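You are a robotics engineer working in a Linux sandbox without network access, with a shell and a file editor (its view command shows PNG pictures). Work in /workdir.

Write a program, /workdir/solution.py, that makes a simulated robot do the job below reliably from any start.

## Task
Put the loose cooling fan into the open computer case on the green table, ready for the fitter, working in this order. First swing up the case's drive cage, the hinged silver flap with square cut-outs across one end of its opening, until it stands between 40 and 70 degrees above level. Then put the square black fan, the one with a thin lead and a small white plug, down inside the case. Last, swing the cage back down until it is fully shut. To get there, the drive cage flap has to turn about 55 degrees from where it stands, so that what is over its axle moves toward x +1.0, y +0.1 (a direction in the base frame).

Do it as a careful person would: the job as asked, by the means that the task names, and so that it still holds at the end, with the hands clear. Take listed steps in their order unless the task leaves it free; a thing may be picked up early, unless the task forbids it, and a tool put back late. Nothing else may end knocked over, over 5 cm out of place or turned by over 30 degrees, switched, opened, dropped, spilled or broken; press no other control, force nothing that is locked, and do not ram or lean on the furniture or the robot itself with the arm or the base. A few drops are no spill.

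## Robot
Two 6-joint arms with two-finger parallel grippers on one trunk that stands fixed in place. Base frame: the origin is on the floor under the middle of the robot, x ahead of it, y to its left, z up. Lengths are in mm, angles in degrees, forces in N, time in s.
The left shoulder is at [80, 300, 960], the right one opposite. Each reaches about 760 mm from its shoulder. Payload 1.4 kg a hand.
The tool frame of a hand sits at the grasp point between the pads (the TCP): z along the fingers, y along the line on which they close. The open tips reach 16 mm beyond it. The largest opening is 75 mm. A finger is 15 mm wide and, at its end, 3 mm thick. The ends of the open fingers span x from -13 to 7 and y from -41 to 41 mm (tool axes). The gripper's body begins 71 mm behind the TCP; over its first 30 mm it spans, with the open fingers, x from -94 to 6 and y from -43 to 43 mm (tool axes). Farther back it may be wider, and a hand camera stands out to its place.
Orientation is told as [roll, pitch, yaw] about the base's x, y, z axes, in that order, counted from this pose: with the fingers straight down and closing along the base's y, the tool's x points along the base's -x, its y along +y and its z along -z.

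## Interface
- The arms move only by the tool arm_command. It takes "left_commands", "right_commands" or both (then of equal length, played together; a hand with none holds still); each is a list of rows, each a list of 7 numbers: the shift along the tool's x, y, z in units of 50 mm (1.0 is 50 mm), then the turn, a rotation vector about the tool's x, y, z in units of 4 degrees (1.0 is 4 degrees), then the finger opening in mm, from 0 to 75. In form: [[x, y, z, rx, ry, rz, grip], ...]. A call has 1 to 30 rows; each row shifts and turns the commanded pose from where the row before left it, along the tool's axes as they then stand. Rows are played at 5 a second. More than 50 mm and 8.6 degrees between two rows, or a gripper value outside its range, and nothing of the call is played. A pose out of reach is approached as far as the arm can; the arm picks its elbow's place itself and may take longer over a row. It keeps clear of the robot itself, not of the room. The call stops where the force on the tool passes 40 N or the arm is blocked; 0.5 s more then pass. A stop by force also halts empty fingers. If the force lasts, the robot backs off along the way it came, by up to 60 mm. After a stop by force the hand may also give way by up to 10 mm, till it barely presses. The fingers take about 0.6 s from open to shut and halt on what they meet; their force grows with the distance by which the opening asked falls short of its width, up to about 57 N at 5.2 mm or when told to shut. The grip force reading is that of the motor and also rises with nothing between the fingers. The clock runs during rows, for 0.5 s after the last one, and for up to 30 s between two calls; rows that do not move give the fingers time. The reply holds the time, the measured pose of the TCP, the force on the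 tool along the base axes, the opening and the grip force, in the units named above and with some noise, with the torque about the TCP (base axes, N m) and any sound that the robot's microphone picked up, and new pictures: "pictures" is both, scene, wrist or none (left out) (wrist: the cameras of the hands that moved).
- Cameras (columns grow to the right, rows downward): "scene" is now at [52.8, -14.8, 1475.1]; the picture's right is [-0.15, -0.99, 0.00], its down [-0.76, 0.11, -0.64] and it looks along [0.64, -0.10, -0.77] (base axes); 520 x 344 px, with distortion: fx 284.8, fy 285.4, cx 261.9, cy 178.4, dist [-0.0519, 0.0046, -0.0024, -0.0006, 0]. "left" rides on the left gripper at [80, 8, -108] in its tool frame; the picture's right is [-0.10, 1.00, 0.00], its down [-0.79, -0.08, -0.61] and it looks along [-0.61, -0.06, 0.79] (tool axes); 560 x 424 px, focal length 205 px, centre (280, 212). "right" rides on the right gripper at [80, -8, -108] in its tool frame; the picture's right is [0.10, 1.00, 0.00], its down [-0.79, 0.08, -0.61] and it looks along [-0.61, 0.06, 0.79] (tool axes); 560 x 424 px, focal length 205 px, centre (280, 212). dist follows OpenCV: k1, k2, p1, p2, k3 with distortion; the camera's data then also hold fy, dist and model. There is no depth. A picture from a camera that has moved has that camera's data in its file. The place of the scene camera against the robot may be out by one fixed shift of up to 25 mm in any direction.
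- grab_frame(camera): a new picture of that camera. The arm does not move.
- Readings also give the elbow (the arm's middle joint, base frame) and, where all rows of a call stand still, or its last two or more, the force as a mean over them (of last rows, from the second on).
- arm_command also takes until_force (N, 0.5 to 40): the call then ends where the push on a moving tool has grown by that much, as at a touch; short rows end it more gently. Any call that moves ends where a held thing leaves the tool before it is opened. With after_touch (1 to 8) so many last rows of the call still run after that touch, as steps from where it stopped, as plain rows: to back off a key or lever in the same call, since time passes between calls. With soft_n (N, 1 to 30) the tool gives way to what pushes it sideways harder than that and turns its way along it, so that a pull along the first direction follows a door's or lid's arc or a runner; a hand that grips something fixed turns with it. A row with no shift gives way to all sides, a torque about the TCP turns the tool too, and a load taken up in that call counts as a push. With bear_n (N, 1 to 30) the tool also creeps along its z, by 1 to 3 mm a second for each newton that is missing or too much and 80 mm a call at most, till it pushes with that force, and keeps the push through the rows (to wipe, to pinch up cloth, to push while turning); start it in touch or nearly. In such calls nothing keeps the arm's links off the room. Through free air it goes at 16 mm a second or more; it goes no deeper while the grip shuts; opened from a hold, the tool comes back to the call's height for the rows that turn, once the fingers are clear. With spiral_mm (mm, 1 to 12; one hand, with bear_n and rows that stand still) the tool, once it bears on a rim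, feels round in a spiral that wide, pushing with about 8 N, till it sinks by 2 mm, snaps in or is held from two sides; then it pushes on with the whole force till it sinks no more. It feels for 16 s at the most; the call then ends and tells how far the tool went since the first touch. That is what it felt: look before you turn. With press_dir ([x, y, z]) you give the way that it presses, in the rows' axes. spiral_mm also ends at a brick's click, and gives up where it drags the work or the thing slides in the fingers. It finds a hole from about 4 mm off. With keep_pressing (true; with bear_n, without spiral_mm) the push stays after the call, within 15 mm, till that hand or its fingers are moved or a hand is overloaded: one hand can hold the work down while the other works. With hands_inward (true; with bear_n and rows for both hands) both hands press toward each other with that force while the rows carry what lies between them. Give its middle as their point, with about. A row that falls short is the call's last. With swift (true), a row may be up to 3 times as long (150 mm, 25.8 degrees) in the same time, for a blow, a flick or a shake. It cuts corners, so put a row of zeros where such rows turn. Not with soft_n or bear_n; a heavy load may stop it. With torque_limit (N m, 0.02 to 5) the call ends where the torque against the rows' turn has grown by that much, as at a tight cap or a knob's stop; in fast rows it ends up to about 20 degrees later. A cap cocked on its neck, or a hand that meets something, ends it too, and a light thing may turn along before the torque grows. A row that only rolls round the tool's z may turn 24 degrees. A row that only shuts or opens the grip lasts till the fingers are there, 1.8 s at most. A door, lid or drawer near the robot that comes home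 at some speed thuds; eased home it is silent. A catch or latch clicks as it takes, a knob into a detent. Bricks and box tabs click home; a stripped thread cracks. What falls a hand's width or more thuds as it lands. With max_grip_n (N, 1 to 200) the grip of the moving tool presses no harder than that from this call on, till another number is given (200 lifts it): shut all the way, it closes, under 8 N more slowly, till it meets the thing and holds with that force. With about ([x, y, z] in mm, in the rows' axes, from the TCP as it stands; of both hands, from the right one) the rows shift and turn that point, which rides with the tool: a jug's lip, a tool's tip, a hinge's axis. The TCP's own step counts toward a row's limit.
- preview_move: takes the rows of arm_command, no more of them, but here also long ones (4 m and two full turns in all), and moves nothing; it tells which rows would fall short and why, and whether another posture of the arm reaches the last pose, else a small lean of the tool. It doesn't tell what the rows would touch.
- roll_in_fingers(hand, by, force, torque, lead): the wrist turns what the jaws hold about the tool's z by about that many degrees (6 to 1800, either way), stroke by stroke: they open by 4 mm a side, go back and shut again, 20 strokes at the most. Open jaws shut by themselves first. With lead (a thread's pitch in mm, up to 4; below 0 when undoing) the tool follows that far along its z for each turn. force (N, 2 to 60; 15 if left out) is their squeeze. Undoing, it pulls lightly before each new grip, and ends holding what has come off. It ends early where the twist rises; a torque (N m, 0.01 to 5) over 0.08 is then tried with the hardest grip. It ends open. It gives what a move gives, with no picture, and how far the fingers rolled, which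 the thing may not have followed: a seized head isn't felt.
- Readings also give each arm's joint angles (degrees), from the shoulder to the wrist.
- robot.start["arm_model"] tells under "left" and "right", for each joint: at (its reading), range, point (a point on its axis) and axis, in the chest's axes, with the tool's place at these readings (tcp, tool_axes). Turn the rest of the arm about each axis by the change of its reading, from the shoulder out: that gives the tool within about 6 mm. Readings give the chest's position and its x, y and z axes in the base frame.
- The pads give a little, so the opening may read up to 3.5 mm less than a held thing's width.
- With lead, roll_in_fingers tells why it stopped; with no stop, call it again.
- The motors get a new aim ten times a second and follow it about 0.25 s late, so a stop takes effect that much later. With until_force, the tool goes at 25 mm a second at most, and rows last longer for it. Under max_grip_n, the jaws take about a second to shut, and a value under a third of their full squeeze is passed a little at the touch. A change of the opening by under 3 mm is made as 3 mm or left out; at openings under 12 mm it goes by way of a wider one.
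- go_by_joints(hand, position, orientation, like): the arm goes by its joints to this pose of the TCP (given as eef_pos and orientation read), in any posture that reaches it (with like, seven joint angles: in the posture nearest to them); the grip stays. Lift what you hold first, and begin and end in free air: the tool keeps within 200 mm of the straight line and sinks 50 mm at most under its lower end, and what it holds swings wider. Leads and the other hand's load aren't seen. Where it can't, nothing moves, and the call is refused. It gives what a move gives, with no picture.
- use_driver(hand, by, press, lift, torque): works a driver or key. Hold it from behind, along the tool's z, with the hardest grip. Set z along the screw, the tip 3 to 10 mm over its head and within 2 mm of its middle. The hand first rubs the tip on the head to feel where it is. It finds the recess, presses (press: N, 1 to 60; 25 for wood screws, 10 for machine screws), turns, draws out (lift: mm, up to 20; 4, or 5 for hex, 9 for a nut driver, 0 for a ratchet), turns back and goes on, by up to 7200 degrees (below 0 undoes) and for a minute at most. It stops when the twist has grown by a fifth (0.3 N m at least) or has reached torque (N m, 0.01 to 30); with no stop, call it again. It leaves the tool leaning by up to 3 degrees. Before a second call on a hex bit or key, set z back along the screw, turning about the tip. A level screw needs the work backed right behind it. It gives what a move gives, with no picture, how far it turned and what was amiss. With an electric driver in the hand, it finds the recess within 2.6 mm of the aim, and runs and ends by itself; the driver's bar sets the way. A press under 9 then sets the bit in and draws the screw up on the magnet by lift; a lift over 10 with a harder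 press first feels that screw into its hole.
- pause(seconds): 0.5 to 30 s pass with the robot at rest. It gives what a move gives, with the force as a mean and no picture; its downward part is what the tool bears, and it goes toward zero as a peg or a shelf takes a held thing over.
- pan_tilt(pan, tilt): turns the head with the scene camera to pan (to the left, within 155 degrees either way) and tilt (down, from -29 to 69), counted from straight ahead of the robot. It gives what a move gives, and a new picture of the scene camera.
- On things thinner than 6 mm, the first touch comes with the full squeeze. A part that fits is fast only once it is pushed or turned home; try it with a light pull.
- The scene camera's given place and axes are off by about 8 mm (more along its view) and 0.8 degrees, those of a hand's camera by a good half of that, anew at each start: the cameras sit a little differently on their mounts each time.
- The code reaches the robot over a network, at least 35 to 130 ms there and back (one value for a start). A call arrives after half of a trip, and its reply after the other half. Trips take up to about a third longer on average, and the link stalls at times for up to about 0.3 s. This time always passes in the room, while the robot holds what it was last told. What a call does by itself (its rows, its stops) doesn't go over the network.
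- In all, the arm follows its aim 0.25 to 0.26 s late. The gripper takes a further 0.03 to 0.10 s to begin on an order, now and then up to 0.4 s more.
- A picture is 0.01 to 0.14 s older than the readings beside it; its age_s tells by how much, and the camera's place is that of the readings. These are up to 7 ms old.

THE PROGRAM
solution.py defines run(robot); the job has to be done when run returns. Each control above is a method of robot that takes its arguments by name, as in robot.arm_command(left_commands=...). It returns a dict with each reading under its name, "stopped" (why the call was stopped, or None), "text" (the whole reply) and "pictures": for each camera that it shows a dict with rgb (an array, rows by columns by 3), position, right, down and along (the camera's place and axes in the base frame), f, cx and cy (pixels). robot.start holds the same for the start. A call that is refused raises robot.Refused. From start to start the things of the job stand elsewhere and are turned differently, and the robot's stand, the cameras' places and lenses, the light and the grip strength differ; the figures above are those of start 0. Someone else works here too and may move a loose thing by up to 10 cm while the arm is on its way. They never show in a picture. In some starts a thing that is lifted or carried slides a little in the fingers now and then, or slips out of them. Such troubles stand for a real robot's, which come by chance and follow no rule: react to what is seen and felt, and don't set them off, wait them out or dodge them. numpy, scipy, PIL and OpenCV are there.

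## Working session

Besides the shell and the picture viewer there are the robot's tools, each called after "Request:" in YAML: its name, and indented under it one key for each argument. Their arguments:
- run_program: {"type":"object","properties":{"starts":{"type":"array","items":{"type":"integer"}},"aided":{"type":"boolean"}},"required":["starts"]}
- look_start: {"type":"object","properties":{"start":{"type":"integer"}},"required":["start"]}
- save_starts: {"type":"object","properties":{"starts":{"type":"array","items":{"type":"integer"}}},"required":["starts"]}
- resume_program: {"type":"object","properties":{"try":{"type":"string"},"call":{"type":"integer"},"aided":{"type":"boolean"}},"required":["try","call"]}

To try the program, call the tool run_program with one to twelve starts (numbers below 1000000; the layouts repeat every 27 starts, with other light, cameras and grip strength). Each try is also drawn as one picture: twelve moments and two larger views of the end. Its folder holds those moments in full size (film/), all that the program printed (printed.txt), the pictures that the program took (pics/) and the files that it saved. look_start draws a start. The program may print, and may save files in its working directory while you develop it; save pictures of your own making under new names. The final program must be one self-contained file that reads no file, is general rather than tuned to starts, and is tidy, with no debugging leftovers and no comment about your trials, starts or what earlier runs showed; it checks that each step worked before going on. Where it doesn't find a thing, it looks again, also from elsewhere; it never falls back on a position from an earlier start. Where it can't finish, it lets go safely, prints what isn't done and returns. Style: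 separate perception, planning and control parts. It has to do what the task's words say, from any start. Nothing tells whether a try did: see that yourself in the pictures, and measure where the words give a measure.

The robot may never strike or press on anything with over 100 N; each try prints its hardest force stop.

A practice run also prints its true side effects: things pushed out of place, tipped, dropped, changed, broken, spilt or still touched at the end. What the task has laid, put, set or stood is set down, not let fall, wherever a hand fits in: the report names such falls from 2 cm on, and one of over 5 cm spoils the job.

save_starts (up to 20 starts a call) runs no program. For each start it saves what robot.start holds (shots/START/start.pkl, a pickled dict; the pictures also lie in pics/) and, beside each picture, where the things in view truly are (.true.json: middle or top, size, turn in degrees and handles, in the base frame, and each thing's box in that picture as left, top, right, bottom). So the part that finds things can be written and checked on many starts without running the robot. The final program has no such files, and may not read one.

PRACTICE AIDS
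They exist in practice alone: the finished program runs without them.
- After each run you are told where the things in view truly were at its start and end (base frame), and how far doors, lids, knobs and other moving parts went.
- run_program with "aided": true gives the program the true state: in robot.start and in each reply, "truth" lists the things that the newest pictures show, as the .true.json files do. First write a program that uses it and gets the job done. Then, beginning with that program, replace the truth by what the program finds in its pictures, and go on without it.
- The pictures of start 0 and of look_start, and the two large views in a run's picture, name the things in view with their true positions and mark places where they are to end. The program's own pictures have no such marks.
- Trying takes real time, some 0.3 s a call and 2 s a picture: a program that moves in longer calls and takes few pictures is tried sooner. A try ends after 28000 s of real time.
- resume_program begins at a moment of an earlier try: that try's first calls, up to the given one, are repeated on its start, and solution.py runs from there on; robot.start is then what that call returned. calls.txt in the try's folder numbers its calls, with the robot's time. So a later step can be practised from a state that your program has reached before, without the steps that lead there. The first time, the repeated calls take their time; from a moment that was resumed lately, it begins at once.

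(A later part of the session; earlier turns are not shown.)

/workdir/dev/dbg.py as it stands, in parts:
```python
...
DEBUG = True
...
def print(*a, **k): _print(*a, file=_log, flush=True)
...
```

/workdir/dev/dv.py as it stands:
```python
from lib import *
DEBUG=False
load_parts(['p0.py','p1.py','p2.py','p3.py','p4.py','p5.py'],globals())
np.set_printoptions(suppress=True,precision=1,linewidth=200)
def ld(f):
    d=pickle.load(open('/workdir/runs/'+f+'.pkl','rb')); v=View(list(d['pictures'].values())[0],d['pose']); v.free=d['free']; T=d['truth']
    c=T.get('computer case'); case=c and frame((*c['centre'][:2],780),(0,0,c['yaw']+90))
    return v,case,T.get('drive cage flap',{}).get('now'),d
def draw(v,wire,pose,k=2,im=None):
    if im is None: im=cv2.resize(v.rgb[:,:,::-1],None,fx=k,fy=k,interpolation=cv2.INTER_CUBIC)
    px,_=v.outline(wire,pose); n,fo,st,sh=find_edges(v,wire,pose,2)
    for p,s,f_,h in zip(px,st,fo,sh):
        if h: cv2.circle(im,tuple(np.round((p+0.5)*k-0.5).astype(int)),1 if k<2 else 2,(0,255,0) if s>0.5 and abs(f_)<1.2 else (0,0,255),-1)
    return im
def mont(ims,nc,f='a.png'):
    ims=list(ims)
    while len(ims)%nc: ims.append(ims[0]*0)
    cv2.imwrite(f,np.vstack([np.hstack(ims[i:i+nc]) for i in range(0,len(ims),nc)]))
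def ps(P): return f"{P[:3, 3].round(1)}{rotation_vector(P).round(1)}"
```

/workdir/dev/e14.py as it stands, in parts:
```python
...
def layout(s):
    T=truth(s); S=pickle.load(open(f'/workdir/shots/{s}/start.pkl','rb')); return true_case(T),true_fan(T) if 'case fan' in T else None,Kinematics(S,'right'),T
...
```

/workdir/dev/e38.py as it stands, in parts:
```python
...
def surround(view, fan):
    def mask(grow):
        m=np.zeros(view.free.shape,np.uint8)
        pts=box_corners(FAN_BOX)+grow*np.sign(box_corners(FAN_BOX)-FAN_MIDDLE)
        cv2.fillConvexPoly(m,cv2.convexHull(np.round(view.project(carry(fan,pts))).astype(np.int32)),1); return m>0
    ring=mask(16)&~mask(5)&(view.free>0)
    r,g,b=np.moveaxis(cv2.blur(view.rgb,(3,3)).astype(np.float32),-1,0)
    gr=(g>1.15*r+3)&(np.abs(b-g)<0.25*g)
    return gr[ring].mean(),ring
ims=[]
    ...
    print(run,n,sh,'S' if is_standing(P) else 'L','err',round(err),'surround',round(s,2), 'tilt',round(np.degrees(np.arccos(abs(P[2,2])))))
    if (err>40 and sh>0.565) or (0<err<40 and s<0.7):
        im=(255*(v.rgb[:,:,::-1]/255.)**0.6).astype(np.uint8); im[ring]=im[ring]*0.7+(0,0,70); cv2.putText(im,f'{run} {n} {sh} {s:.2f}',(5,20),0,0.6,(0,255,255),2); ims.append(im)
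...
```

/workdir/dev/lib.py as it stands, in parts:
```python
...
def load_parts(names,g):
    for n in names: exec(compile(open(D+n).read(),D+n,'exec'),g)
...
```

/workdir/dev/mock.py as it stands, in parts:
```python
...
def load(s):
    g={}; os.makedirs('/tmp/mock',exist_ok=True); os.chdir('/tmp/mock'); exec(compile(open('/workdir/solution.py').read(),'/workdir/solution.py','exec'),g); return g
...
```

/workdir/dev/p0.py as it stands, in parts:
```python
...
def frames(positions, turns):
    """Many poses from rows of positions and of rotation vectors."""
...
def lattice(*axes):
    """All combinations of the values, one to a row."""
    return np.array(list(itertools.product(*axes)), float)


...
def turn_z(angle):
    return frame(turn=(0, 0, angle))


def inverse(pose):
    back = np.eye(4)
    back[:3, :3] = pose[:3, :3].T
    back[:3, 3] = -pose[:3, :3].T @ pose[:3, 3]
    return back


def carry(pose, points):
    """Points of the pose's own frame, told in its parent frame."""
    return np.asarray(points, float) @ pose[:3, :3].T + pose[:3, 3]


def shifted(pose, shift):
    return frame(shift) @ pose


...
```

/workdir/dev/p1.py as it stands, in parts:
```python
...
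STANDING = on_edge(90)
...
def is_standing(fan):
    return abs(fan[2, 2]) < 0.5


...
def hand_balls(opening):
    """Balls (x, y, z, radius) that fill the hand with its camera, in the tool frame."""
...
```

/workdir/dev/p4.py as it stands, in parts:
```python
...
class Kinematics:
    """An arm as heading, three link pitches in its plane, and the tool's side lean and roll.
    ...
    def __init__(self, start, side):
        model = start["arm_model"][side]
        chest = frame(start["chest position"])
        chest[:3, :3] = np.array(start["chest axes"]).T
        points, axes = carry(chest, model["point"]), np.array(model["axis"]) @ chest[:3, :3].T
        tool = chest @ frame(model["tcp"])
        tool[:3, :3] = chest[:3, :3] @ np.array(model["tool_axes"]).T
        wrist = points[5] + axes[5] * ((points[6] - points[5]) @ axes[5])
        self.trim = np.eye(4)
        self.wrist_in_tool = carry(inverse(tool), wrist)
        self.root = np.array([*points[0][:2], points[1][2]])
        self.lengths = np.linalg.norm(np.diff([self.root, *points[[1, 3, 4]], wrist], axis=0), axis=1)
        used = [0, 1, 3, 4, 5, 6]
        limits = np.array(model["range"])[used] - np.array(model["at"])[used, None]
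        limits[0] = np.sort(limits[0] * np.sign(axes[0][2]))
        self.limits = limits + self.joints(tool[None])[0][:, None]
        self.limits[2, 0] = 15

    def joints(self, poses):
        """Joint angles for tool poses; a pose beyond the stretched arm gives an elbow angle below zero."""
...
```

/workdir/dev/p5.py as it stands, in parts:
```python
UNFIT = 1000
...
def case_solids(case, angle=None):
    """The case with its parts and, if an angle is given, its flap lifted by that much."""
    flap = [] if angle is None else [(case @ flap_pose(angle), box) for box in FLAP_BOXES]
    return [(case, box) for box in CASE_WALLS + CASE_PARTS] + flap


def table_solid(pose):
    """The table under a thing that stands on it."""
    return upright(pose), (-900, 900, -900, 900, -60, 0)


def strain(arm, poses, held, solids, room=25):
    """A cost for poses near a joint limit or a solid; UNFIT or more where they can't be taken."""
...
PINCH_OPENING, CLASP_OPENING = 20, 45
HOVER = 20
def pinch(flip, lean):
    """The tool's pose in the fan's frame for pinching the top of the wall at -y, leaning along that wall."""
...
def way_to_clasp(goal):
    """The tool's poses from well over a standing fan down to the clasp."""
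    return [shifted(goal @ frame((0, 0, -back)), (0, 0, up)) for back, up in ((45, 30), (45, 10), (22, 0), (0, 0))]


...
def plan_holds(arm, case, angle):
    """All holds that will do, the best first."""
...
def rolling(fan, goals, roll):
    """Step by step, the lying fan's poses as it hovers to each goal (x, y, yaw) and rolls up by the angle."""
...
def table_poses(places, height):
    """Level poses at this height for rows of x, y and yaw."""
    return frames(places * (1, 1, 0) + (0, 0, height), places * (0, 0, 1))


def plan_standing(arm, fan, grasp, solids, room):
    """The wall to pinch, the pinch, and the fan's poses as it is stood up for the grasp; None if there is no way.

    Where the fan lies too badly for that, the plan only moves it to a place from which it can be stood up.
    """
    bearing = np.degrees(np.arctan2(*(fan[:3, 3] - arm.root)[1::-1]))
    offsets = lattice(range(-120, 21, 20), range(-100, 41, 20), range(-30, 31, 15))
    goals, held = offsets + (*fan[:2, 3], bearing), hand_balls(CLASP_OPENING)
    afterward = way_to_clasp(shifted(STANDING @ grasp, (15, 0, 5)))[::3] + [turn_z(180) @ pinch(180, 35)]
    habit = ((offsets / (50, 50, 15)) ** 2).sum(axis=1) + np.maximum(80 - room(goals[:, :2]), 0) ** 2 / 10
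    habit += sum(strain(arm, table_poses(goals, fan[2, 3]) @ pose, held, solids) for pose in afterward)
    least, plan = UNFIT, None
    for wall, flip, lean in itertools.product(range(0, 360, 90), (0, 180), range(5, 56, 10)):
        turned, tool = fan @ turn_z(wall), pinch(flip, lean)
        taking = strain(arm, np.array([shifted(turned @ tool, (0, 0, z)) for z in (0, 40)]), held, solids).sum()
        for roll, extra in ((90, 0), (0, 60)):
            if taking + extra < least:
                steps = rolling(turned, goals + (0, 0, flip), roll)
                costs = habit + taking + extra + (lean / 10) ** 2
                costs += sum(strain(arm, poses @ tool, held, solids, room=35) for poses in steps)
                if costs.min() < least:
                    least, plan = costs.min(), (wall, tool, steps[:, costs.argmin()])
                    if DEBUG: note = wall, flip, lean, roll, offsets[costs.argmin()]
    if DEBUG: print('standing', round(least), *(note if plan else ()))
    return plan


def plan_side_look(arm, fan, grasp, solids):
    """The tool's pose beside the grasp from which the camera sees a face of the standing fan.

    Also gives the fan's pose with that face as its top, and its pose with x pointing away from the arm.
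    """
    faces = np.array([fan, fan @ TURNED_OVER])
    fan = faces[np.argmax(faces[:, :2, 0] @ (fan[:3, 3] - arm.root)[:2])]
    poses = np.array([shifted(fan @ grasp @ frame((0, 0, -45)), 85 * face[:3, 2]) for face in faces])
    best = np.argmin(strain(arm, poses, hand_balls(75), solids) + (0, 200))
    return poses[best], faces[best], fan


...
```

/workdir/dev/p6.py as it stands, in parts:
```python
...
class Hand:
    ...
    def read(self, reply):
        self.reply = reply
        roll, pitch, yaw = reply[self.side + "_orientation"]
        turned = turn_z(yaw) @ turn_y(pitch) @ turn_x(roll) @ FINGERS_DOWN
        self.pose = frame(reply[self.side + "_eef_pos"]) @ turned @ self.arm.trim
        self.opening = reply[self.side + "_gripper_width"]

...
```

```bash
cd /workdir/dev; sed -i 's/\\\[(\.\*?)\\\]\\\[(\.\*?)\\\]/\\[([^]]*)\\]\\[([^]]*)\\]/' e38.py; python3 e38.py | awk '{printf "%-62s", $0; if (NR%2==0) print ""}'
```

```text
029_start55 3 0.74 L err 9 surround 1.0 tilt 2                029_start59 3 0.64 L err 6 surround 0.99 tilt 2               
030_start55 3 0.72 L err 9 surround 1.0 tilt 2                030_start55 13 0.57 L err 387 surround 0.86 tilt 1            
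030_start55 13 0.56 L err 377 surround 0.88 tilt 0            030_start55 14 0.57 L err 386 surround 0.81 tilt 3            
030_start55 14 0.57 L err 380 surround 0.82 tilt 8            030_start55 15 0.69 S err 9 surround 0.98 tilt 88             
030_start59 3 0.63 L err 5 surround 0.99 tilt 2               030_start59 10 0.65 L err 7 surround 1.0 tilt 1               
030_start59 16 0.55 L err 232 surround 0.87 tilt 1            030_start59 16 0.57 L err 241 surround 0.86 tilt 4            
030_start59 17 0.5 L err 231 surround 0.83 tilt 1             030_start59 17 0.5 L err 235 surround 0.83 tilt 1             
030_start59 18 0.66 L err 5 surround 0.88 tilt 1              030_start59 23 0.66 L err 4 surround 0.99 tilt 1              
030_start59 33 0.55 L err 247 surround 0.85 tilt 1            030_start59 33 0.55 L err 247 surround 0.86 tilt 1            
030_start59 34 0.54 L err 256 surround 0.81 tilt 3            030_start59 34 0.54 L err 256 surround 0.81 tilt 4            
030_start59 35 0.65 S err 9 surround 0.93 tilt 90             031_start0 6 0.83 L err 5 surround 0.99 tilt 2                
031_start2 6 0.68 L err 2 surround 0.98 tilt 2                031_start8 6 0.84 L err 4 surround 0.96 tilt 1                
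031_start8 11 0.83 L err 3 surround 0.99 tilt 1               032_start17 6 0.87 L err 1 surround 0.98 tilt 2               
032_start18 6 0.87 L err 1 surround 0.94 tilt 1               032_start24 6 0.85 L err 12 surround 1.0 tilt 3               
032_start6 6 0.82 L err 11 surround 0.98 tilt 3               035_start12 6 0.83 L err 2 surround 0.94 tilt 3               
035_start12 11 0.78 L err 2 surround 0.97 tilt 3              035_start14 6 0.89 L err 6 surround 0.91 tilt 4               
035_start14 11 0.88 L err 7 surround 1.0 tilt 3               035_start14 19 0.5 L err 373 surround 0.87 tilt 10            
035_start14 19 0.53 L err 381 surround 0.91 tilt 10           035_start14 20 0.59 L err 382 surround 0.65 tilt 8            
035_start19 6 0.86 L err 4 surround 1.0 tilt 3                035_start19 11 0.86 L err 6 surround 1.0 tilt 3               
035_start19 16 0.79 L err 5 surround 0.82 tilt 3              035_start2 6 0.67 L err 1 surround 0.98 tilt 2                
035_start24 6 0.85 L err 11 surround 1.0 tilt 3               035_start24 14 0.76 L err 9 surround 0.99 tilt 4              
035_start24 21 0.74 L err 9 surround 0.99 tilt 4              035_start7 6 0.77 L err 2 surround 0.89 tilt 1                
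035_start7 11 0.78 L err 1 surround 1.0 tilt 2                
```

View /workdir/dev/a.png

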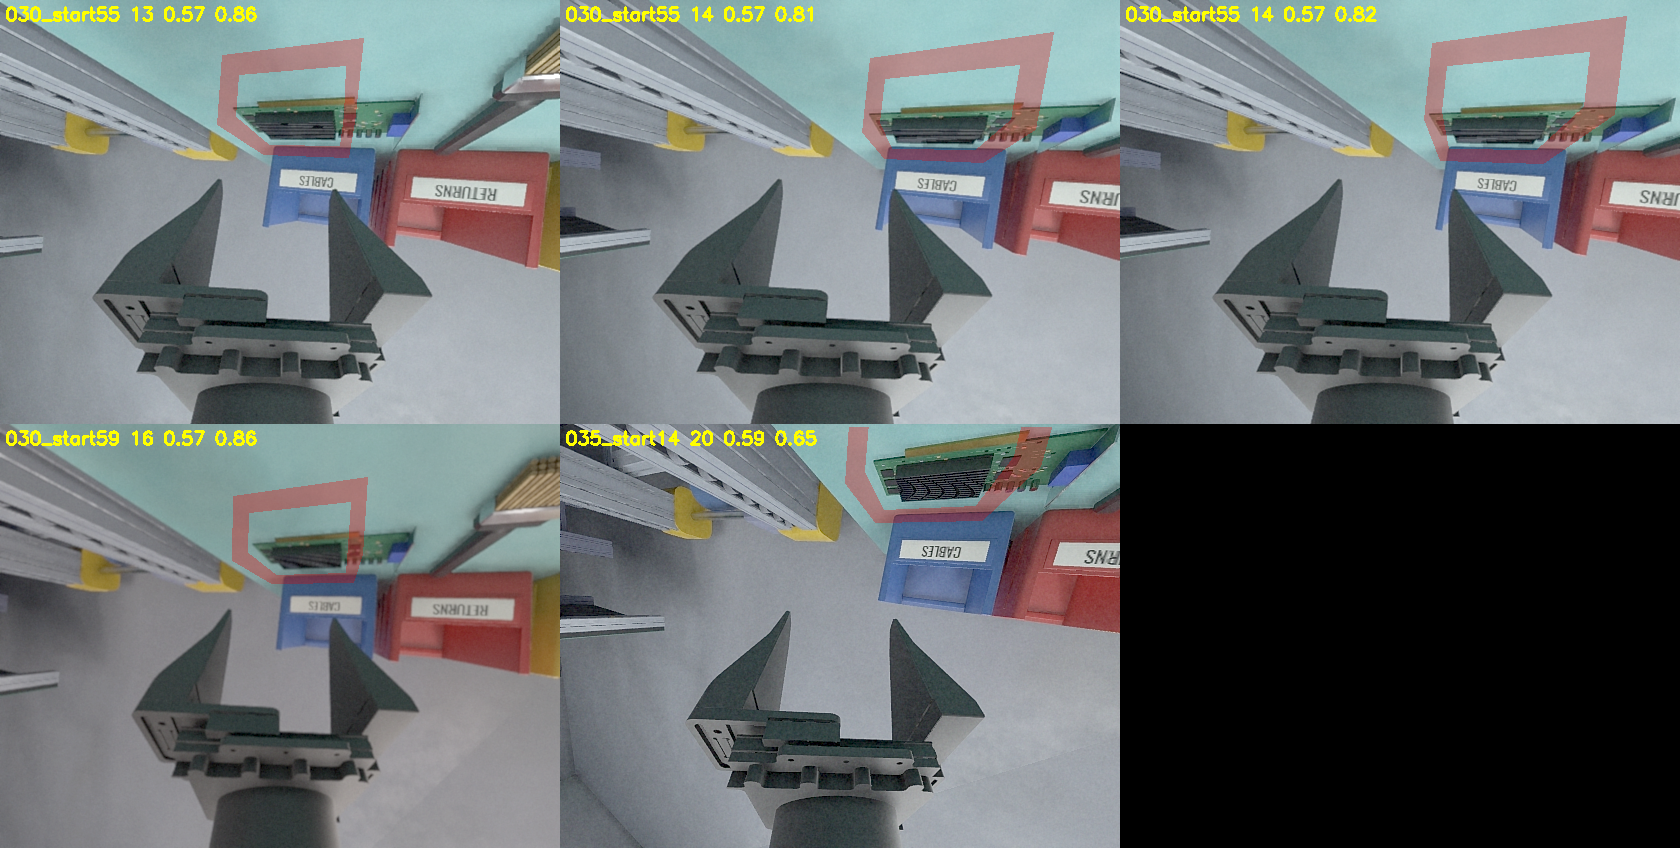

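```bash
cd /workdir/dev; python3 - <<'E'
s=open('e38.py').read()
s=s.replace("ring=mask(16)&~mask(5)&(view.free>0)","ring=mask(0)&(view.free>0)")
s=s.replace("return gr[ring].mean(),ring","light=np.percentile(g[gr&(view.free>0)],70); return (np.maximum(r,b)<0.65*light)[ring].mean(),ring")
s=s.replace("(0<err<40 and s<0.7)","(0<err<40 and s<0.6)")
open('e38.py','w').write(s)
E
python3 e38.py | awk '{printf "%-62s", $0; if (NR%2==0) print ""}'
```

```text
029_start55 3 0.74 L err 9 surround 0.96 tilt 2               029_start59 3 0.64 L err 6 surround 0.95 tilt 2               
030_start55 3 0.72 L err 9 surround 0.95 tilt 2               030_start55 13 0.57 L err 387 surround 0.66 tilt 1            
030_start55 13 0.56 L err 377 surround 0.61 tilt 0            030_start55 14 0.57 L err 386 surround 0.59 tilt 3            
030_start55 14 0.57 L err 380 surround 0.47 tilt 8            030_start55 15 0.69 S err 9 surround 0.92 tilt 88             
030_start59 3 0.63 L err 5 surround 0.96 tilt 2               030_start59 10 0.65 L err 7 surround 0.97 tilt 1              
030_start59 16 0.55 L err 232 surround 0.48 tilt 1            030_start59 16 0.57 L err 241 surround 0.6 tilt 4             
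030_start59 17 0.5 L err 231 surround 0.4 tilt 1              030_start59 17 0.5 L err 235 surround 0.41 tilt 1             
030_start59 18 0.66 L err 5 surround 0.98 tilt 1              030_start59 23 0.66 L err 4 surround 0.96 tilt 1              
030_start59 33 0.55 L err 247 surround 0.46 tilt 1            030_start59 33 0.55 L err 247 surround 0.46 tilt 1            
030_start59 34 0.54 L err 256 surround 0.47 tilt 3            030_start59 34 0.54 L err 256 surround 0.47 tilt 4            
030_start59 35 0.65 S err 9 surround 0.94 tilt 90             031_start0 6 0.83 L err 5 surround 0.97 tilt 2                
031_start2 6 0.68 L err 2 surround 0.95 tilt 2                031_start8 6 0.84 L err 4 surround 0.96 tilt 1                
031_start8 11 0.83 L err 3 surround 0.97 tilt 1               032_start17 6 0.87 L err 1 surround 0.93 tilt 2               
032_start18 6 0.87 L err 1 surround 0.98 tilt 1               032_start24 6 0.85 L err 12 surround 0.96 tilt 3              
032_start6 6 0.82 L err 11 surround 0.97 tilt 3               035_start12 6 0.83 L err 2 surround 0.96 tilt 3               
035_start12 11 0.78 L err 2 surround 0.97 tilt 3              035_start14 6 0.89 L err 6 surround 0.98 tilt 4               
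035_start14 11 0.88 L err 7 surround 0.95 tilt 3              035_start14 19 0.5 L err 373 surround 0.62 tilt 10            
035_start14 19 0.53 L err 381 surround 0.67 tilt 10           035_start14 20 0.59 L err 382 surround 0.71 tilt 8            
035_start19 6 0.86 L err 4 surround 0.98 tilt 3               035_start19 11 0.86 L err 6 surround 0.97 tilt 3              
035_start19 16 0.79 L err 5 surround 0.99 tilt 3              035_start2 6 0.67 L err 1 surround 0.95 tilt 2                
035_start24 6 0.85 L err 11 surround 0.97 tilt 3              035_start24 14 0.76 L err 9 surround 0.88 tilt 4              
035_start24 21 0.74 L err 9 surround 0.88 tilt 4              035_start7 6 0.77 L err 2 surround 0.99 tilt 1                
035_start7 11 0.78 L err 1 surround 0.97 tilt 2               
```

```bash
cd /workdir/runs; grep -v "drive\|carry\|low fan\|spot\|calib" 035_start12/log.txt | cut -c1-200 | sed -n '8,40p'; echo; grep -v "drive\|carry\|low fan\|spot\|calib" 035_start19/log.txt | cut -c1-200 | sed -n '8,60p'
```

```text
     trim [-2.  -1.   1.7] [660.5 133.6 769.4][ 0.   0.  -5.5]
flap 55.5 0.81 true 55.4
holds 39 (0, 32, 0):22 (0, 44, 0):24 (0, 38, 0):25
scene 5 0.81 [656.4 136.9 798.6][-0.2 -1.  -5.6]
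  fan fit 6 0.83 240 [ 666.9 -183.5  769.2][  3.7   1.1 122.5]
   true [670.0, -184.0, 792.0] y-55.0 t0 z[ 0. 25.]
standing 23 90 180 35 90 [-60.   0. -15.]
  fan fit 7 0.82 216 [ 666.5 -182.3  770.8][  -4.7    2.1 -147.3] [-0.3 -1.3  1.6][-0.3 -0.6  0.1] true [670.0, -184.0, 792.0] y-55.0 t0 z[ 0. 25.]
  fan fit 8 0.82 208 [ 668.2 -183.   771.2][  -5.     1.9 -147.3] [-1.   1.6  0.5][ 0.1 -0.2 -0.1] true [670.0, -184.0, 792.0] y-55.0 t0 z[ 0. 25.]
pinched 1.3 [8.5 1.8 0.4] [ -9.4  -1.2 -18.9]
  TEXT 118.6 right hand out of reach, approached as far as the arm can: row 7 (row 7: the arm is stretched; short by 6.0 mm and 5.0 degrees)
  TEXT 118.6 right hand out of reach, approached as far as the arm can: row 7 (row 7: the arm is stretched; short by 6.0 mm and 5.0 degrees)
STOPPED right None [4.8, 1.7, -2.7]
   roll 118.6 [ 35.3  60.4 -29.1] 1.3 true [670.0, -183.0, 823.0] y-58.0 t8 z[25. 62.]
   roll 118.6 8 [ 35.3  60.4 -21.1] [0. 0. 0.] 1.3 true [670.0, -183.0, 823.0] y-58.0 t8 z[25. 62.]
  TEXT 123.0 right hand out of reach, approached as far as the arm can: row 1 (row 1: the arm is stretched; short by 5.0 mm and 2.0 degrees)
  TEXT 123.0 right hand out of reach, approached as far as the arm can: row 1 (row 1: the arm is stretched; short by 5.0 mm and 2.0 degrees)
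STOPPED right None [-4.1, -0.3, 0.3]
out true [652.0, -184.0, 792.0] y-58.0 t0 z[ 0. 25.]
scene 10 0.81 [656.4 137.  798.7][-0.2 -1.  -5.6]
  fan fit 11 0.78 240 [ 649.8 -184.   769.8][  3.7   1.  119.8]
   true [652.0, -184.0, 792.0] y-58.0 t0 z[ 0. 25.] plug [570.0, -253.0, 783.0]
standing 21 90 180 35 90 [-40.   0.   0.]
  fan fit 12 0.86 216 [ 648.5 -183.8  771.1][  -4.8    1.7 -150.2] [ 1.1 -0.8  1.1][ 0.1 -0.8 -0.1] true [652.0, -184.0, 792.0] y-58.0 t0 z[ 0. 25.]
  fan fit 13 0.87 207 [ 649.2 -183.6  771. ][  -4.9    1.8 -150.2] [-0.8  0.1 -0. ][-0.1 -0.1  0. ] true [652.0, -184.0, 792.0] y-58.0 t0 z[ 0. 25.]
pinched 1.3 [9.2 1.1 0.4] [ -9.3  -0.3 -13.4]
   roll 175.9 [-1.  -0.6  7.9] 1.1 true [586.0, -187.0, 822.0] y-62.0 t85 z[ 0. 84.]
   roll 177.2 8 [ 1.9 -0.5  3. ] [-1.   1.1 -5.8] 1.3 true [600.0, -190.0, 823.0] y-40.0 t85 z[ 0. 87.]
   roll 178.3 13 [ 2.8 -0.9  7.6] [ -3.9   1.9 -13.4] 1.3 true [601.0, -190.0, 823.0] y-45.0 t85 z[ 0. 86.]
  fan fit 14 0.73 240 [ 604.5 -175.6  814.2][ -16.5  123.8 -120.4] [10.  13.7 -0.6][-1.9 -2.1 -4. ] true [604.0, -192.0, 820.0] y-75.0 t90 z[ 0. 80.] plug [565.0, -255.0, 785.0]
hold (0, 32, 0) [22. 24. 25. 27. 27. 28.]
clasped 23.9 [-3.   0.3  0.7][ 0.  -0.3  0.2]
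way up 2093

     trim [ 2.1 -0.4  0.7] [675.3 138.8 787. ][-0.  -0.  -1.1]
flap 58.0 0.84 true 58.1
holds 31 (0, 50, 0):32 (0, 38, 0):35 (-25, 50, 0):35
scene 5 0.77 [665.4 134.4 793.5][-0.2 -0.5 -1.4]
  fan fit 6 0.86 240 [ 597.9 -165.4  775. ][  1.6   3.1 142. ]
   true [600.0, -161.0, 792.0] y49.0 t0 z[ 0. 25.] plug [570.0, -254.0, 783.0]
standing 15 90 180 35 90 [-20.   0.   0.]
  fan fit 7 0.91 216 [ 602.5 -163.6  774.4][  -2.7   -1.1 -128.4] [-4.3  2.5 -0.5][ 0.2  0.3 -0.4] true [600.0, -161.0, 792.0] y49.0 t0 z[ 0. 25.]
  fan fit 8 0.91 207 [ 603.2 -163.   774.5][  -2.7   -1.1 -128.4] [-0.9  0.2  0.2][ 0.  0. -0.] true [600.0, -161.0, 792.0] y49.0 t0 z[ 0. 25.]
pinched 1.1 [ 8.6  3.7 -0.7] [-11.5  -4.4 -19.7]
STOPPED right stopped in row 9 (right hand): the held thing left the tool; the commanded pose is now the measured one [0.0, 0.1, -0.6]
   roll 104.0 [-7.5 44.8 -1.5] 0.0 true [587.0, -151.0, 792.0] y50.0 t0 z[ 0. 25.]
   roll 104.0 8 [-7.5 44.8  6.5] [0. 0. 0.] 0.0 true [587.0, -151.0, 792.0] y50.0 t0 z[ 0. 25.]
  TEXT 109.3 right hand out of reach, approached as far as the arm can: row 3 (row 3: the arm can't take that pose from this posture; short by 7.0 mm and 0.0 degrees)
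  TEXT 109.3 right hand out of reach, approached as far as the arm can: row 3 (row 3: the arm can't take that pose from this posture; short by 7.0 mm and 0.0 degrees)
STOPPED right None [2.0, 1.4, -0.3]
  TEXT 113.2 right hand out of reach, approached as far as the arm can: row 4 (row 4: the arm can't take that pose from this posture; short by 7.0 mm and 0.0 degrees)
  TEXT 113.2 right hand out of reach, approached as far as the arm can: row 4 (row 4: the arm can't take that pose from this posture; short by 7.0 mm and 0.0 degrees)
STOPPED right None [3.2, 2.1, -2.5]
out true [587.0, -151.0, 792.0] y50.0 t0 z[ 0. 25.]
scene 10 0.77 [665.5 134.4 793.5][-0.2 -0.5 -1.3]
  fan fit 11 0.86 240 [ 583.9 -156.5  773.4][  1.4   3.3 143. ]
   true [587.0, -151.0, 792.0] y50.0 t0 z[ 0. 25.] plug [570.0, -254.0, 783.0]
standing 18 90 180 35 90 [  0. -20.   0.]
  fan fit 12 0.92 216 [ 589.2 -150.4  774.6][  -2.6   -1.1 -126.9] [-8.   0.6  1.5][0.1 0.4 0. ] true [587.0, -151.0, 792.0] y50.0 t0 z[ 0. 25.]
  fan fit 13 0.91 205 [ 590.  -150.3  774.9][  -2.6   -1.1 -127.1] [-0.6  0.6  0.4][ 0.   0.1 -0.1] true [587.0, -151.0, 792.0] y50.0 t0 z[ 0. 25.]
pinched 1.3 [ 9.9  3.9 -1.1] [-17.5  -4.3 -33.4]
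  TEXT 160.5 right hand out of reach, approached as far as the arm can: row 17 (row 17: the arm can't take that pose from this posture; short by 6.0 mm and 5.0 degrees)
  TEXT 160.5 right hand out of reach, approached as far as the arm can: row 17 (row 17: the arm can't take that pose from this posture; short by 6.0 mm and 5.0 degrees)
STOPPED right stopped in row 17 (right hand): the held thing left the tool; the commanded pose is now the measured one [4.3, -0.3, -2.9]
   roll 160.5 [-10.1  39.8  20.4] 0.0 true [585.0, -99.0, 792.0] y38.0 t0 z[ 0. 25.]
   roll 160.5 8 [-10.1  39.8  28.4] [0. 0. 0.] 0.0 true [585.0, -99.0, 792.0] y38.0 t0 z[ 0. 25.]
  TEXT 163.8 right hand out of reach, approached as far as the arm can: row 1 (row 1: the arm can't take that pose from this posture; short by 11.0 mm and 0.0 degrees)
  TEXT 163.8 right hand out of reach, approached as far as the arm can: row 1 (row 1: the arm can't take that pose from this posture; short by 11.0 mm and 0.0 degrees)
STOPPED right None [-5.2, 0.1, 1.5]
  TEXT 167.8 right hand out of reach, approached as far as the arm can: row 3 (row 3: the arm can't take that pose from this posture; short by 13.0 mm and 0.0 degrees)
  TEXT 167.8 right hand out of reach, approached as far as the arm can: row 3 (row 3: the arm can't take that pose from this posture; short by 13.0 mm and 0.0 degrees)
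STOPPED right None [1.1, 1.0, -0.4]
out true [585.0, -99.0, 792.0] y38.0 t0 z[ 0. 25.]
scene 15 0.77 [665.3 134.5 793.5][-0.2 -0.5 -1.3]
  fan fit 16 0.79 231 [ 581.1 -102.5  768.3][  1.2   3.7 130. ]
   true [585.0, -99.0, 792.0] y38.0 t0 z[ 0. 25.] plug [570.0, -253.0, 783.0]
standing 64 270 0 45 90 [  20. -100.   15.]
  fan fit 17 0.69 216 [ 585.1 -101.   772.2][-1.5  2.2 39.9] [ 3.8 -1.5  4.1][-0.3 -0.5 -0.2] true [585.0, -99.0, 792.0] y38.0 t0 z[ 0. 25.]
  fan fit 18 0.71 216 [ 585.8 -100.2  772. ][-1.6  2.3 39.9] [ 1.1  0.2 -0.2][-0.   0.1  0. ] true [585.0, -99.0, 792.0] y38.0 t0 z[ 0. 25.]
pinched 1.1 [ 7.6  3.9 -0.7] [ -8.4   1.5 -18.5]
   roll 213.4 [-3.9 -5.7 -0.6] 1.1 true [591.0, -204.0, 839.0] y33.0 t89 z[ 16. 101.]
   roll 214.4 8 [ 0.9 -0.7  1.5] [2.9 6.3 4.1] 1.1 true [597.0, -200.0, 833.0] y33.0 t90 z[10. 96.]
   roll 215.3 13 [ 0.1  0.8 -0.5] [2.9 5.5 4.6] 1.1 true [596.0, -199.0, 826.0] y33.0 t90 z[ 3. 89.]
   roll 216.1 18 [0.6 0.8 3.4] [2.3 4.7 1.2] 1.1 true [597.0, -198.0, 826.0] y33.0 t90 z[ 2. 89.]
   roll 217.0 23 [0.8 0.8 8.1] [ 1.6  3.8 -7. ] 1.1 true [597.0, -198.0, 825.0] y34.0 t90 z[ 2. 88.]
  fan fit 19 0.77 240 [ 611.5 -208.2  811.6][-89.  -24.9  31.2] [4.  1.3 2.2][-0.6  0.6  5.3] true [599.0, -196.0, 821.0] y34.0 t90 z[ 0. 82.] plug [568.0, -253.0, 784.0]
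hold (0, 50, 0) [32. 35. 35. 36. 37. 37.]
```

```bash
cd /workdir/runs; cat > /workdir/dev/jt.sh <<'E'
#!/bin/bash
# jt.sh run t0 t1
awk -v a=$2 -v b=$3 '$1==1 && $2>=a && $2<=b {printf "%6.1f s%d w%4.1f aim %6.1f %6.1f %6.1f %6.1f %6.1f %6.1f | d %5.1f %5.1f %5.1f %5.1f %5.1f %5.1f | F %s %s %s\n",$2,$3,$4,$5,$6,$7,$8,$9,$10,$5-$11,$6-$12,$7-$13,$8-$14,$9-$15,$10-$16,$17,$18,$19}' /workdir/runs/$1/joints.txt
E
chmod +x /workdir/dev/jt.sh; cd /workdir/dev; python3 - <<'E'
from dv import *
S=pickle.load(open('/workdir/shots/0/start.pkl','rb')); K=Kinematics(S,'right'); print(K.limits, K.lengths, K.root); print(np.array(S['arm_model']['right']['range']), S['arm_model']['right']['at'])
E
```

```text
[[-148.   173. ]
 [ -88.   118. ]
 [  15.   161.3]
 [ -74.2  101.8]
 [ -87.7   88.3]
 [-118.   118. ]] [ 20.  264.  252.3  74. ] [  60.2 -299.9  959.9]
[[-148.  173.]
 [ -88.  118.]
 [   0.    0.]
 [   2.  175.]
 [ -88.   88.]
 [   2.  178.]
 [-118.  118.]] [-0.25, 26.82, 0.0, 93.26, 59.69, 89.87, -0.25]
```

```bash
cd /workdir/runs; ls 035_start24 | grep -v "^v" | head; cat 035_start24/printed.txt | tail -20 | cut -c1-400; cd /workdir/dev; cat lib.py | head -40; cat e14.py | head -30; cat e26.py; cat mk.sh
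```

```text
calls.txt
film
film.png
joints.txt
log.txt
pics
printed.txt
solution.py
import json,pickle,sys,glob,os,time
D='/workdir/dev/'
def load_parts(names,g):
    for n in names: exec(compile(open(D+n).read(),D+n,'exec'),g)
def pic(path):
    import cv2
    j=json.load(open(path[:-4]+'.json')); j['rgb']=cv2.imread(path)[:,:,::-1].copy(); return j
from lib import *
import time,sys
load_parts(['p0.py','p1.py','p2.py','p4.py','p5.py'],globals()); DEBUG=False
def truth(s):
    T={}
    for c in ['scene','right','left']:
        for t in json.load(open(f'/workdir/shots/{s}/pics/000_{c}.true.json'))['things']: T.setdefault(t['name'],t)
    return T
def true_fan(T): f = T['case fan']; return frame((*f['centre'][:2], 780), (0, 0, f['yaw']))
def true_case(T): f = T['computer case']; return frame((*f['centre'][:2], 780), (0, 0, f['yaw'] + 90))
def layout(s):
    T=truth(s); S=pickle.load(open(f'/workdir/shots/{s}/start.pkl','rb')); return true_case(T),true_fan(T) if 'case fan' in T else None,Kinematics(S,'right'),T
if __name__=='__main__':
  for s in range(27):
    C,F,K,T=layout(s)
    if F is None: print(s,'nofan'); continue
    g=plan_grasp(K,F,C,57)
    if g is None: print(s,'nograsp'); continue
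    H=RIM_HEIGHT+LEAD_HANG
    wu,cu=way_up(K,F@g,g,case_solids(C,57)+[table_solid(F)],H-12)
    wi,ci=way_in(K,C,57,g,H)
    f=lambda P:(carry(inverse(C)@P@inverse(g),FAN_MIDDLE).round().astype(int).tolist(),round(np.degrees(np.arccos((P@inverse(g))[2,2]))))
    cl=clearances(K.balls(np.array(wi),loaded_balls(g)),case_solids(C,57)).min(axis=0)
    print(s,C[:2,3].round(),'fan',f(F@g)[0][:2],'up',round(cu),f(wu[-1]),'in',round(ci),f(wi[0]),f(wi[-1]),'slack',K.slack(K.joints(np.array(wi))).min().round(),'clear',cl.min().round())
from e14 import *
load_parts(['p3.py'],globals()); DEBUG=False
import e14
for s in map(int,sys.argv[1:]) if sys.argv[1:] else range(27):
    C,F,K,T=layout(s); S=pickle.load(open(f'/workdir/shots/{s}/start.pkl','rb'))
    v=View(S['pictures']['scene']); v.cover(carry(C,box_corners(CASE_BOX)),1)
    room=TableMap(v,780).room_around(F)
    room=lambda p: np.where(carry(inverse(C),np.column_stack([p,p[:,0]*0]))[:,0]>min(-120,carry(inverse(C),F[:3,3])[0]-1),80,40)
    e14.DEBUG=True; t=time.time(); print(s,end=' ')
    _p=print; print=e14.print=lambda *a,**k:_p(*a,end=" ")
    g=plan_clasps(K,C,57)[0][0]
    if g is not None:
        pl=plan_standing(K,F,g,case_solids(C,57)+[table_solid(F)],room)
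        P,c=plan_placement(K,C,57,g); B=inverse(C)@P@inverse(g)@inverse(STANDING)
        wi,ci=way_in(K,C,57,g,CARRY_HEIGHT)
        cl=clearances(K.balls(np.array(wi),loaded_balls(g)),case_solids(C,57)).min()
        print('place',B[:2,3].round(),rotation_vector(B).round(),'in',round(ci),'clear',round(cl),'slack',K.slack(K.joints(np.array(wi))).min().round())
    print=e14.print=_p; print(round(time.time()-t))
#!/bin/bash
cd /workdir/dev; cat "$@" > ../solution.py
```

```bash
cd /workdir/dev; python3 - <<'E'
import re
s=open('p4.py').read()
s=s.replace("""        self.limits[2, 0] = 15
""","""        self.limits[2, 0], self.limits[4] = 15, (-82, 82)
""")
open('p4.py','w').write(s)
s=open('p5.py').read()
old=s[s.index("def plan_standing"):s.index("def plan_side_look")]
new='''def plan_standing(arm, fan, grasp, solids, room):
    """The wall to pinch, the pinch, and the fan's poses as it is stood up for the grasp; None if there is no way.

    Where the fan lies too badly for that, the plan only moves it to a place from which it can be stood up.
    """
    bearing = np.degrees(np.arctan2(*(fan[:3, 3] - arm.root)[1::-1]))
    offsets = lattice(range(-120, 21, 20), range(-100, 41, 20), range(-36, 37, 12))
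    goals, held = offsets + (*fan[:2, 3], bearing), hand_balls(CLASP_OPENING)
    afterward = way_to_clasp(shifted(STANDING @ grasp, (15, 0, 5)))[::3] + [turn_z(180) @ pinch(180, 35)]
    habit = ((offsets / (50, 50, 15)) ** 2).sum(axis=1) + np.maximum(80 - room(goals[:, :2]), 0) ** 2 / 10
    habit += sum(strain(arm, table_poses(goals, fan[2, 3]) @ pose, held, solids) for pose in afterward)
    least, plan = UNFIT, None
    for wall, flip, lean in itertools.product(range(0, 360, 90), (0, 180), range(5, 56, 10)):
        turned, tool = fan @ turn_z(wall), pinch(flip, lean)
        shifts = frames([(0, 0, 0), (0, 0, 50), (12, 0, 30)], (0, 0, 0))
        taking = strain(arm, shifts @ turned @ tool, held, solids).sum()
        for roll, extra in ((90, 0), (0, 60)):
            if taking + extra < least:
                steps = rolling(turned, goals + (0, 0, flip), roll)
                poses = [step @ tool for step in steps] + [way_off_pinch(steps[-1])[-1] @ steps[-1] @ tool]
                costs = habit + taking + extra + (lean / 10) ** 2
                costs += sum(strain(arm, pose, held, solids, room=35) for pose in poses)
                if costs.min() < least:
                    least, plan = costs.min(), (wall, tool, steps[:, costs.argmin()])
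                    if DEBUG: note = wall, flip, lean, roll, offsets[costs.argmin()], arm.joints(poses[-2])[costs.argmin()].round(), arm.joints(shifts @ turned @ tool)[:, 2].round()
    if DEBUG: print('standing', round(least), *(note if plan else ()))
    return plan


'''
s=s.replace(old,new)
s=s.replace('''def plan_standing(arm''','''def way_off_pinch(fans):
    """For the pinched fan's poses, the shifts that take the fingers out of its face and up."""
    faces = np.reshape(fans, (-1, 4, 4))[:, :3, 2] * (1, 1, 0)
    return np.array([frames(out * faces + (0, 0, up), (0, 0, 0)) for out, up in ((12, 3), (28, 8), (35, 40))])


def plan_standing(arm''')
open('p5.py','w').write(s)
E
cat > e26.py <<'E'
from e14 import *
load_parts(['p3.py'],globals()); DEBUG=False
import e14
cache=pickle.load(open('holds.pkl','rb')) if os.path.exists('holds.pkl') else {}
for s in map(int,sys.argv[1:]) if sys.argv[1:] else range(27):
    C,F,K,T=layout(s); S=pickle.load(open(f'/workdir/shots/{s}/start.pkl','rb'))
    room=lambda p: np.where(carry(inverse(C),np.column_stack([p,p[:,0]*0]))[:,0]>min(-120,carry(inverse(C),F[:3,3])[0]-1),80,40)
    e14.DEBUG=False; t=time.time(); print(s,end=' ')
    if s not in cache: cache[s]=plan_holds(K,C,57)[0].grasp; pickle.dump(cache,open('holds.pkl','wb'))
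    g=cache[s]; e14.DEBUG=True; t=time.time()
    for k in range(3):
        pl=plan_standing(K,F,g,case_solids(C,57)+[table_solid(F)],room)
        if pl is None or is_standing(pl[2][-1]): break
        F=shifted(pl[2][-1],(0,0,-HOVER)); print('    ',end='')
E
sed -i 's/^import time,sys/import time,sys; import numpy; numpy.set_printoptions(suppress=True,linewidth=200)/' e14.py; time python3 e26.py
```

```text
0 standing 9 0 180 25 90 [  0.   0. -24.] [-22.  56.  99. -65.  65.  90.] [70. 64. 62.]
1 standing 9 180 180 15 90 [ 20. -20. -36.] [-16.  56.  98. -64.  65.  90.] [46. 37. 34.]
2 standing 10 0 180 25 90 [-20.  20. -12.] [  9.  67.  70. -47.  71.  90.] [36. 26. 21.]
3 standing 22 90 180 45 90 [  0. -40. -12.] [-12.  60.  88. -58.  58.  90.] [59. 53. 50.]
4 standing 21 90 180 45 90 [-20. -20.   0.] [-10.  64.  78. -52.  68.  90.] [79. 75. 73.]
5 standing 21 270 180 45 90 [-40.   0.   0.] [-18.  66.  73. -49.  65.  90.] [56. 51. 47.]
6 standing 15 270 0 35 90 [  0. -80.  12.] [ 43.  61.  84. -55. -56. -90.] [41. 33. 29.]
7 standing 68 90 0 25 0 [  0. -60.   0.] [  3.  46.  59.  50.   5. -11.] [53. 46. 42.]
    standing 10 180 180 25 90 [  0.   0. -24.] [-15.  57.  95. -62.  64.  90.] [65. 60. 57.]
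8 standing 65 270 0 15 0 [  0. -40.   0.] [-1. 53. 44. 68.  2. -9.] [38. 27. 21.]
    standing 16 180 180 25 90 [  0. -20. -24.] [-22.  57.  96. -63.  67.  90.] [70. 64. 62.]
9 standing 9 180 180 25 90 [-20.   0. -24.] [-23.  57.  97. -63.  64.  90.] [60. 54. 51.]
10 standing 21 0 180 45 90 [ 20. -20.   0.] [-14.  62.  81. -54.  70.  90.] [89. 85. 83.]
11 standing 13 0 180 35 90 [  0.   0. -12.] [-18.  71.  60. -41.  62.  90.] [42. 34. 29.]
12 standing 21 270 180 45 90 [-40.   0.   0.] [ -8.  68.  67. -45.  64.  90.] [57. 52. 48.]
13 standing 29 180 0 45 90 [  20. -100.   24.] [ 21.  54. 105. -69. -24. -90.] [47. 41. 36.]
14 standing 65 0 0 15 0 [  0. -60.   0.] [ -3.  38.  71.  56.   3. -12.] [68. 62. 60.]
    standing 13 180 180 25 90 [ 20. -20. -24.] [-26.  54. 106. -70.  70.  90.] [91. 86. 85.]
15 standing 34 90 180 45 90 [ 20. -20.   0.] [-17.  55. 101. -66.  74.  90.] [116. 112. 111.]
16 standing 12 180 0 15 90 [  20. -100.   24.] [ 28.  54. 106. -70. -63. -90.] [48. 40. 37.]
17 standing 8 270 0 25 90 [  0. -40.  12.] [ 37.  65.  75. -50. -70. -90.] [46. 38. 34.]
18 standing 20 270 180 45 90 [-20.   0.   0.] [ -7.  73.  56. -39.  63.  90.] [53. 49. 45.]
19 standing 13 180 180 35 90 [  0.   0. -12.] [ -6.  64.  78. -52.  64.  90.] [65. 60. 57.]
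20 standing 22 270 180 45 90 [-60.   0. -12.] [-13.  60.  87. -57.  52.  90.] [45. 39. 34.]
21 standing 14 0 180 35 90 [-60.   0. -12.] [-19.  58.  92. -60.  65.  90.] [54. 49. 45.]
22 standing 7 90 180 15 90 [ 20.  40. -24.] [-18.  57.  96. -63.  70.  90.] [64. 57. 55.]
23 standing 18 0 180 35 90 [-80.   0. -12.] [-24.  61.  84. -55.  65.  90.] [36. 27. 20.]
24 standing 19 270 0 35 90 [ -20. -100.   24.] [ 25.  56. 100. -65. -39. -90.] [46. 39. 35.]
25 standing 21 90 180 45 90 [ 20. -20.   0.] [-15.  60.  88. -58.  71.  90.] [98. 94. 92.]
26 standing 29 180 180 45 90 [  0. -60. -12.] [ -8.  60.  87. -57.  60.  90.] [67. 62. 59.]
real	1m23.079s
user	2m36.087s
sys	0m1.373s
```

```bash
cd /workdir/runs; for r in 029* 030* 031* 032* 035*; do awk -v r=$r '/^standing/{p=$0} /^pinched/{q=$0; n=0} /^STOPPED right stopped/{q=q" LOST"} /^   roll/{if(n++==0){i=index($0,"true"); print r, substr(p,10,32), "|", substr(q,8), "|", substr($0,i+27,30)}}' $r/log.txt; done | cut -c1-170
```

```text
029_start55 16 270 180 35 90 [ 20. -40. -15. |  1.4 [ 6.7  6.  -0.1] [ -7.9  -4.9 -16.9] |  y-32.0 t16 plug [571.0, -304.
029_start59 21 270 180 45 90 [-40.   0.   0. |  1.2 [6.7 3.8 0.6] [ -8.2  -4.1 -20. ] |  y-53.0 t17 plug [569.0, -303.
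030_start55 16 180 180 35 90 [ 20. -40. -15. |  1.4 [ 4.3  4.5 -0.1] [ -7.1  -5.4 -18.6] |  y-66.0 t88 plug [569.0, -304.
030_start59 21 90 180 45 90 [-40.   0.   0.] |  1.2 [7.3 3.6 1.2] [ -8.8  -5.2 -20.8] |  y-46.0 t88 plug [565.0, -306.
030_start59 25 270 0 35 90 [ -20. -100.   30 |  1.2 [8.1 2.6 2.1] [-10.7  -3.9 -21.8] |  y33.0 t90 plug [580.0, -337.0
030_start59 16 90 180 35 90 [-60.  40. -15.] |  1.4 [12.   1.2  1.7] [-14.3  -2.2 -23.5] |  y-99.0 t86 plug [568.0, -314.
030_start59 13 0 180 35 90 [0. 0. 0.] |  1.2 [ 3.3 -5.2  1.4] [ -4.6   3.2 -20.9] |  y140.0 t90 plug [561.0, -315.
031_start0 7 90 180 15 90 [-20.   0. -30.] |  1.2 [ 5.8 -1.9 -0.9] [ -4.7   2.3 -12.7] |  y150.0 t90 plug [557.0, -295.
031_start2 16 90 180 25 90 [  0.   0. -15.] |  1.3 [9.4 3.3 2.7] [ -6.2  -2.6 -11.7] | y-167.0 t88
031_start8 65 270 0 15 0 [  0. -60.   0.] |  1.4 [5.3 2.3 1.3] [ -5.3  -1.  -16.7] |  y98.0 t1 plug [569.0, -354.0,
031_start8 5 90 180 15 90 [ 20.   0. -15.] |  1.4 [ 9.9 -1.3  0.7] [ -4.8   2.7 -12.5] |  y-30.0 t91 plug [568.0, -355.
032_start17 8 180 0 25 90 [-20.   0.  15.] |  1.4 [ 8.5  2.1 -0.6] [ -9.8  -3.  -15.8] |  y-47.0 t93 z[ 27. 109.]
032_start18 23 90 180 45 90 [-20. -20.   0.] |  1.3 [ 8.2  2.8 -0.8] [ -7.8  -1.6 -17.8] |  y11.0 t90 z[ 24. 106.]
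032_start24 22 90 180 45 90 [-40. -20. -15.] |  1.4 [ 6.   3.6 -0.3] [ -6.2  -4.7 -17.3] |  y3.0 t86 z[ 19. 103.]
032_start6 16 270 0 35 90 [  0. -80.  15.] |  1.2 [ 6.1  4.5 -0.3] [ -7.6  -4.5 -20.6] | y-94.0 t91 z[ 25. 107.]
035_start12 23 90 180 35 90 [-60.   0. -15.] |  1.3 [8.5 1.8 0.4] [ -9.4  -1.2 -18.9] |  y-58.0 t8 z[25. 62.]
035_start12 21 90 180 35 90 [-40.   0.   0.] |  1.3 [9.2 1.1 0.4] [ -9.3  -0.3 -13.4] |  y-62.0 t85 z[ 0. 84.]
035_start14 68 270 0 5 0 [  0. -60.   0.] |  1.4 [ 1.7  3.1 -0.2] [ -2.5  -1.5 -18.5] |  y15.0 t1 z[15. 41.] plug [520
035_start14 10 90 180 5 90 [ 20.   0. -30.] |  1.4 [ 3.5 -3.  -0.2] [ -2.4   1.5 -16.7] |  y-24.0 t82 z[ 6. 97.] plug [5
035_start19 15 90 180 35 90 [-20.   0.   0.] |  1.1 [ 8.6  3.7 -0.7] [-11.5  -4.4 -19.7] LOST |  y50.0 t0 z[ 0. 25.]
035_start19 18 90 180 35 90 [  0. -20.   0.] |  1.3 [ 9.9  3.9 -1.1] [-17.5  -4.3 -33.4] LOST | y38.0 t0 z[ 0. 25.]
035_start19 64 270 0 45 90 [  20. -100.   15 |  1.1 [ 7.6  3.9 -0.7] [ -8.4   1.5 -18.5] |  y33.0 t89 z[ 16. 101.]
035_start2 15 90 180 25 90 [-20.   0. -15.] |  1.4 [9.9 3.1 1.5] [ -9.4  -3.9 -20.7] | y-167.0 t87 z[ 6. 93.]
035_start24 23 180 180 45 90 [-40. -40. -15. |  1.4 [ 6.3  3.9 -0.4] [ -5.3  -4.9 -16.3] |  y2.0 t86 z[ 21. 105.]
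035_start24 14 270 0 25 90 [ -20. -100.    0 |  0.0 [3.6 1.7 0.5] [ -4.8  -2.6 -19.2] |  y2.0 t179 z[ 0. 27.] plug [61
035_start24 12 270 0 25 90 [ -20. -100.    0 |  1.4 [ 3.8  2.6 -2.8] [ -3.2  -3.4 -12.7] |  y12.0 t89 z[ 28. 114.] plug [
035_start7 72 0 0 25 0 [  0. -60.   0.] |  1.3 [7.6 5.2 1.3] [-10.5  -5.2 -23.1] |  y-76.0 t2 z[14. 41.] plug [57
035_start7 9 90 180 15 90 [ 20.   0. -15.] |  1.3 [ 6.4 -0.2  1.4] [ -8.5   1.3 -13.4] |  y-93.0 t87 z[ 27. 109.] plug 
```

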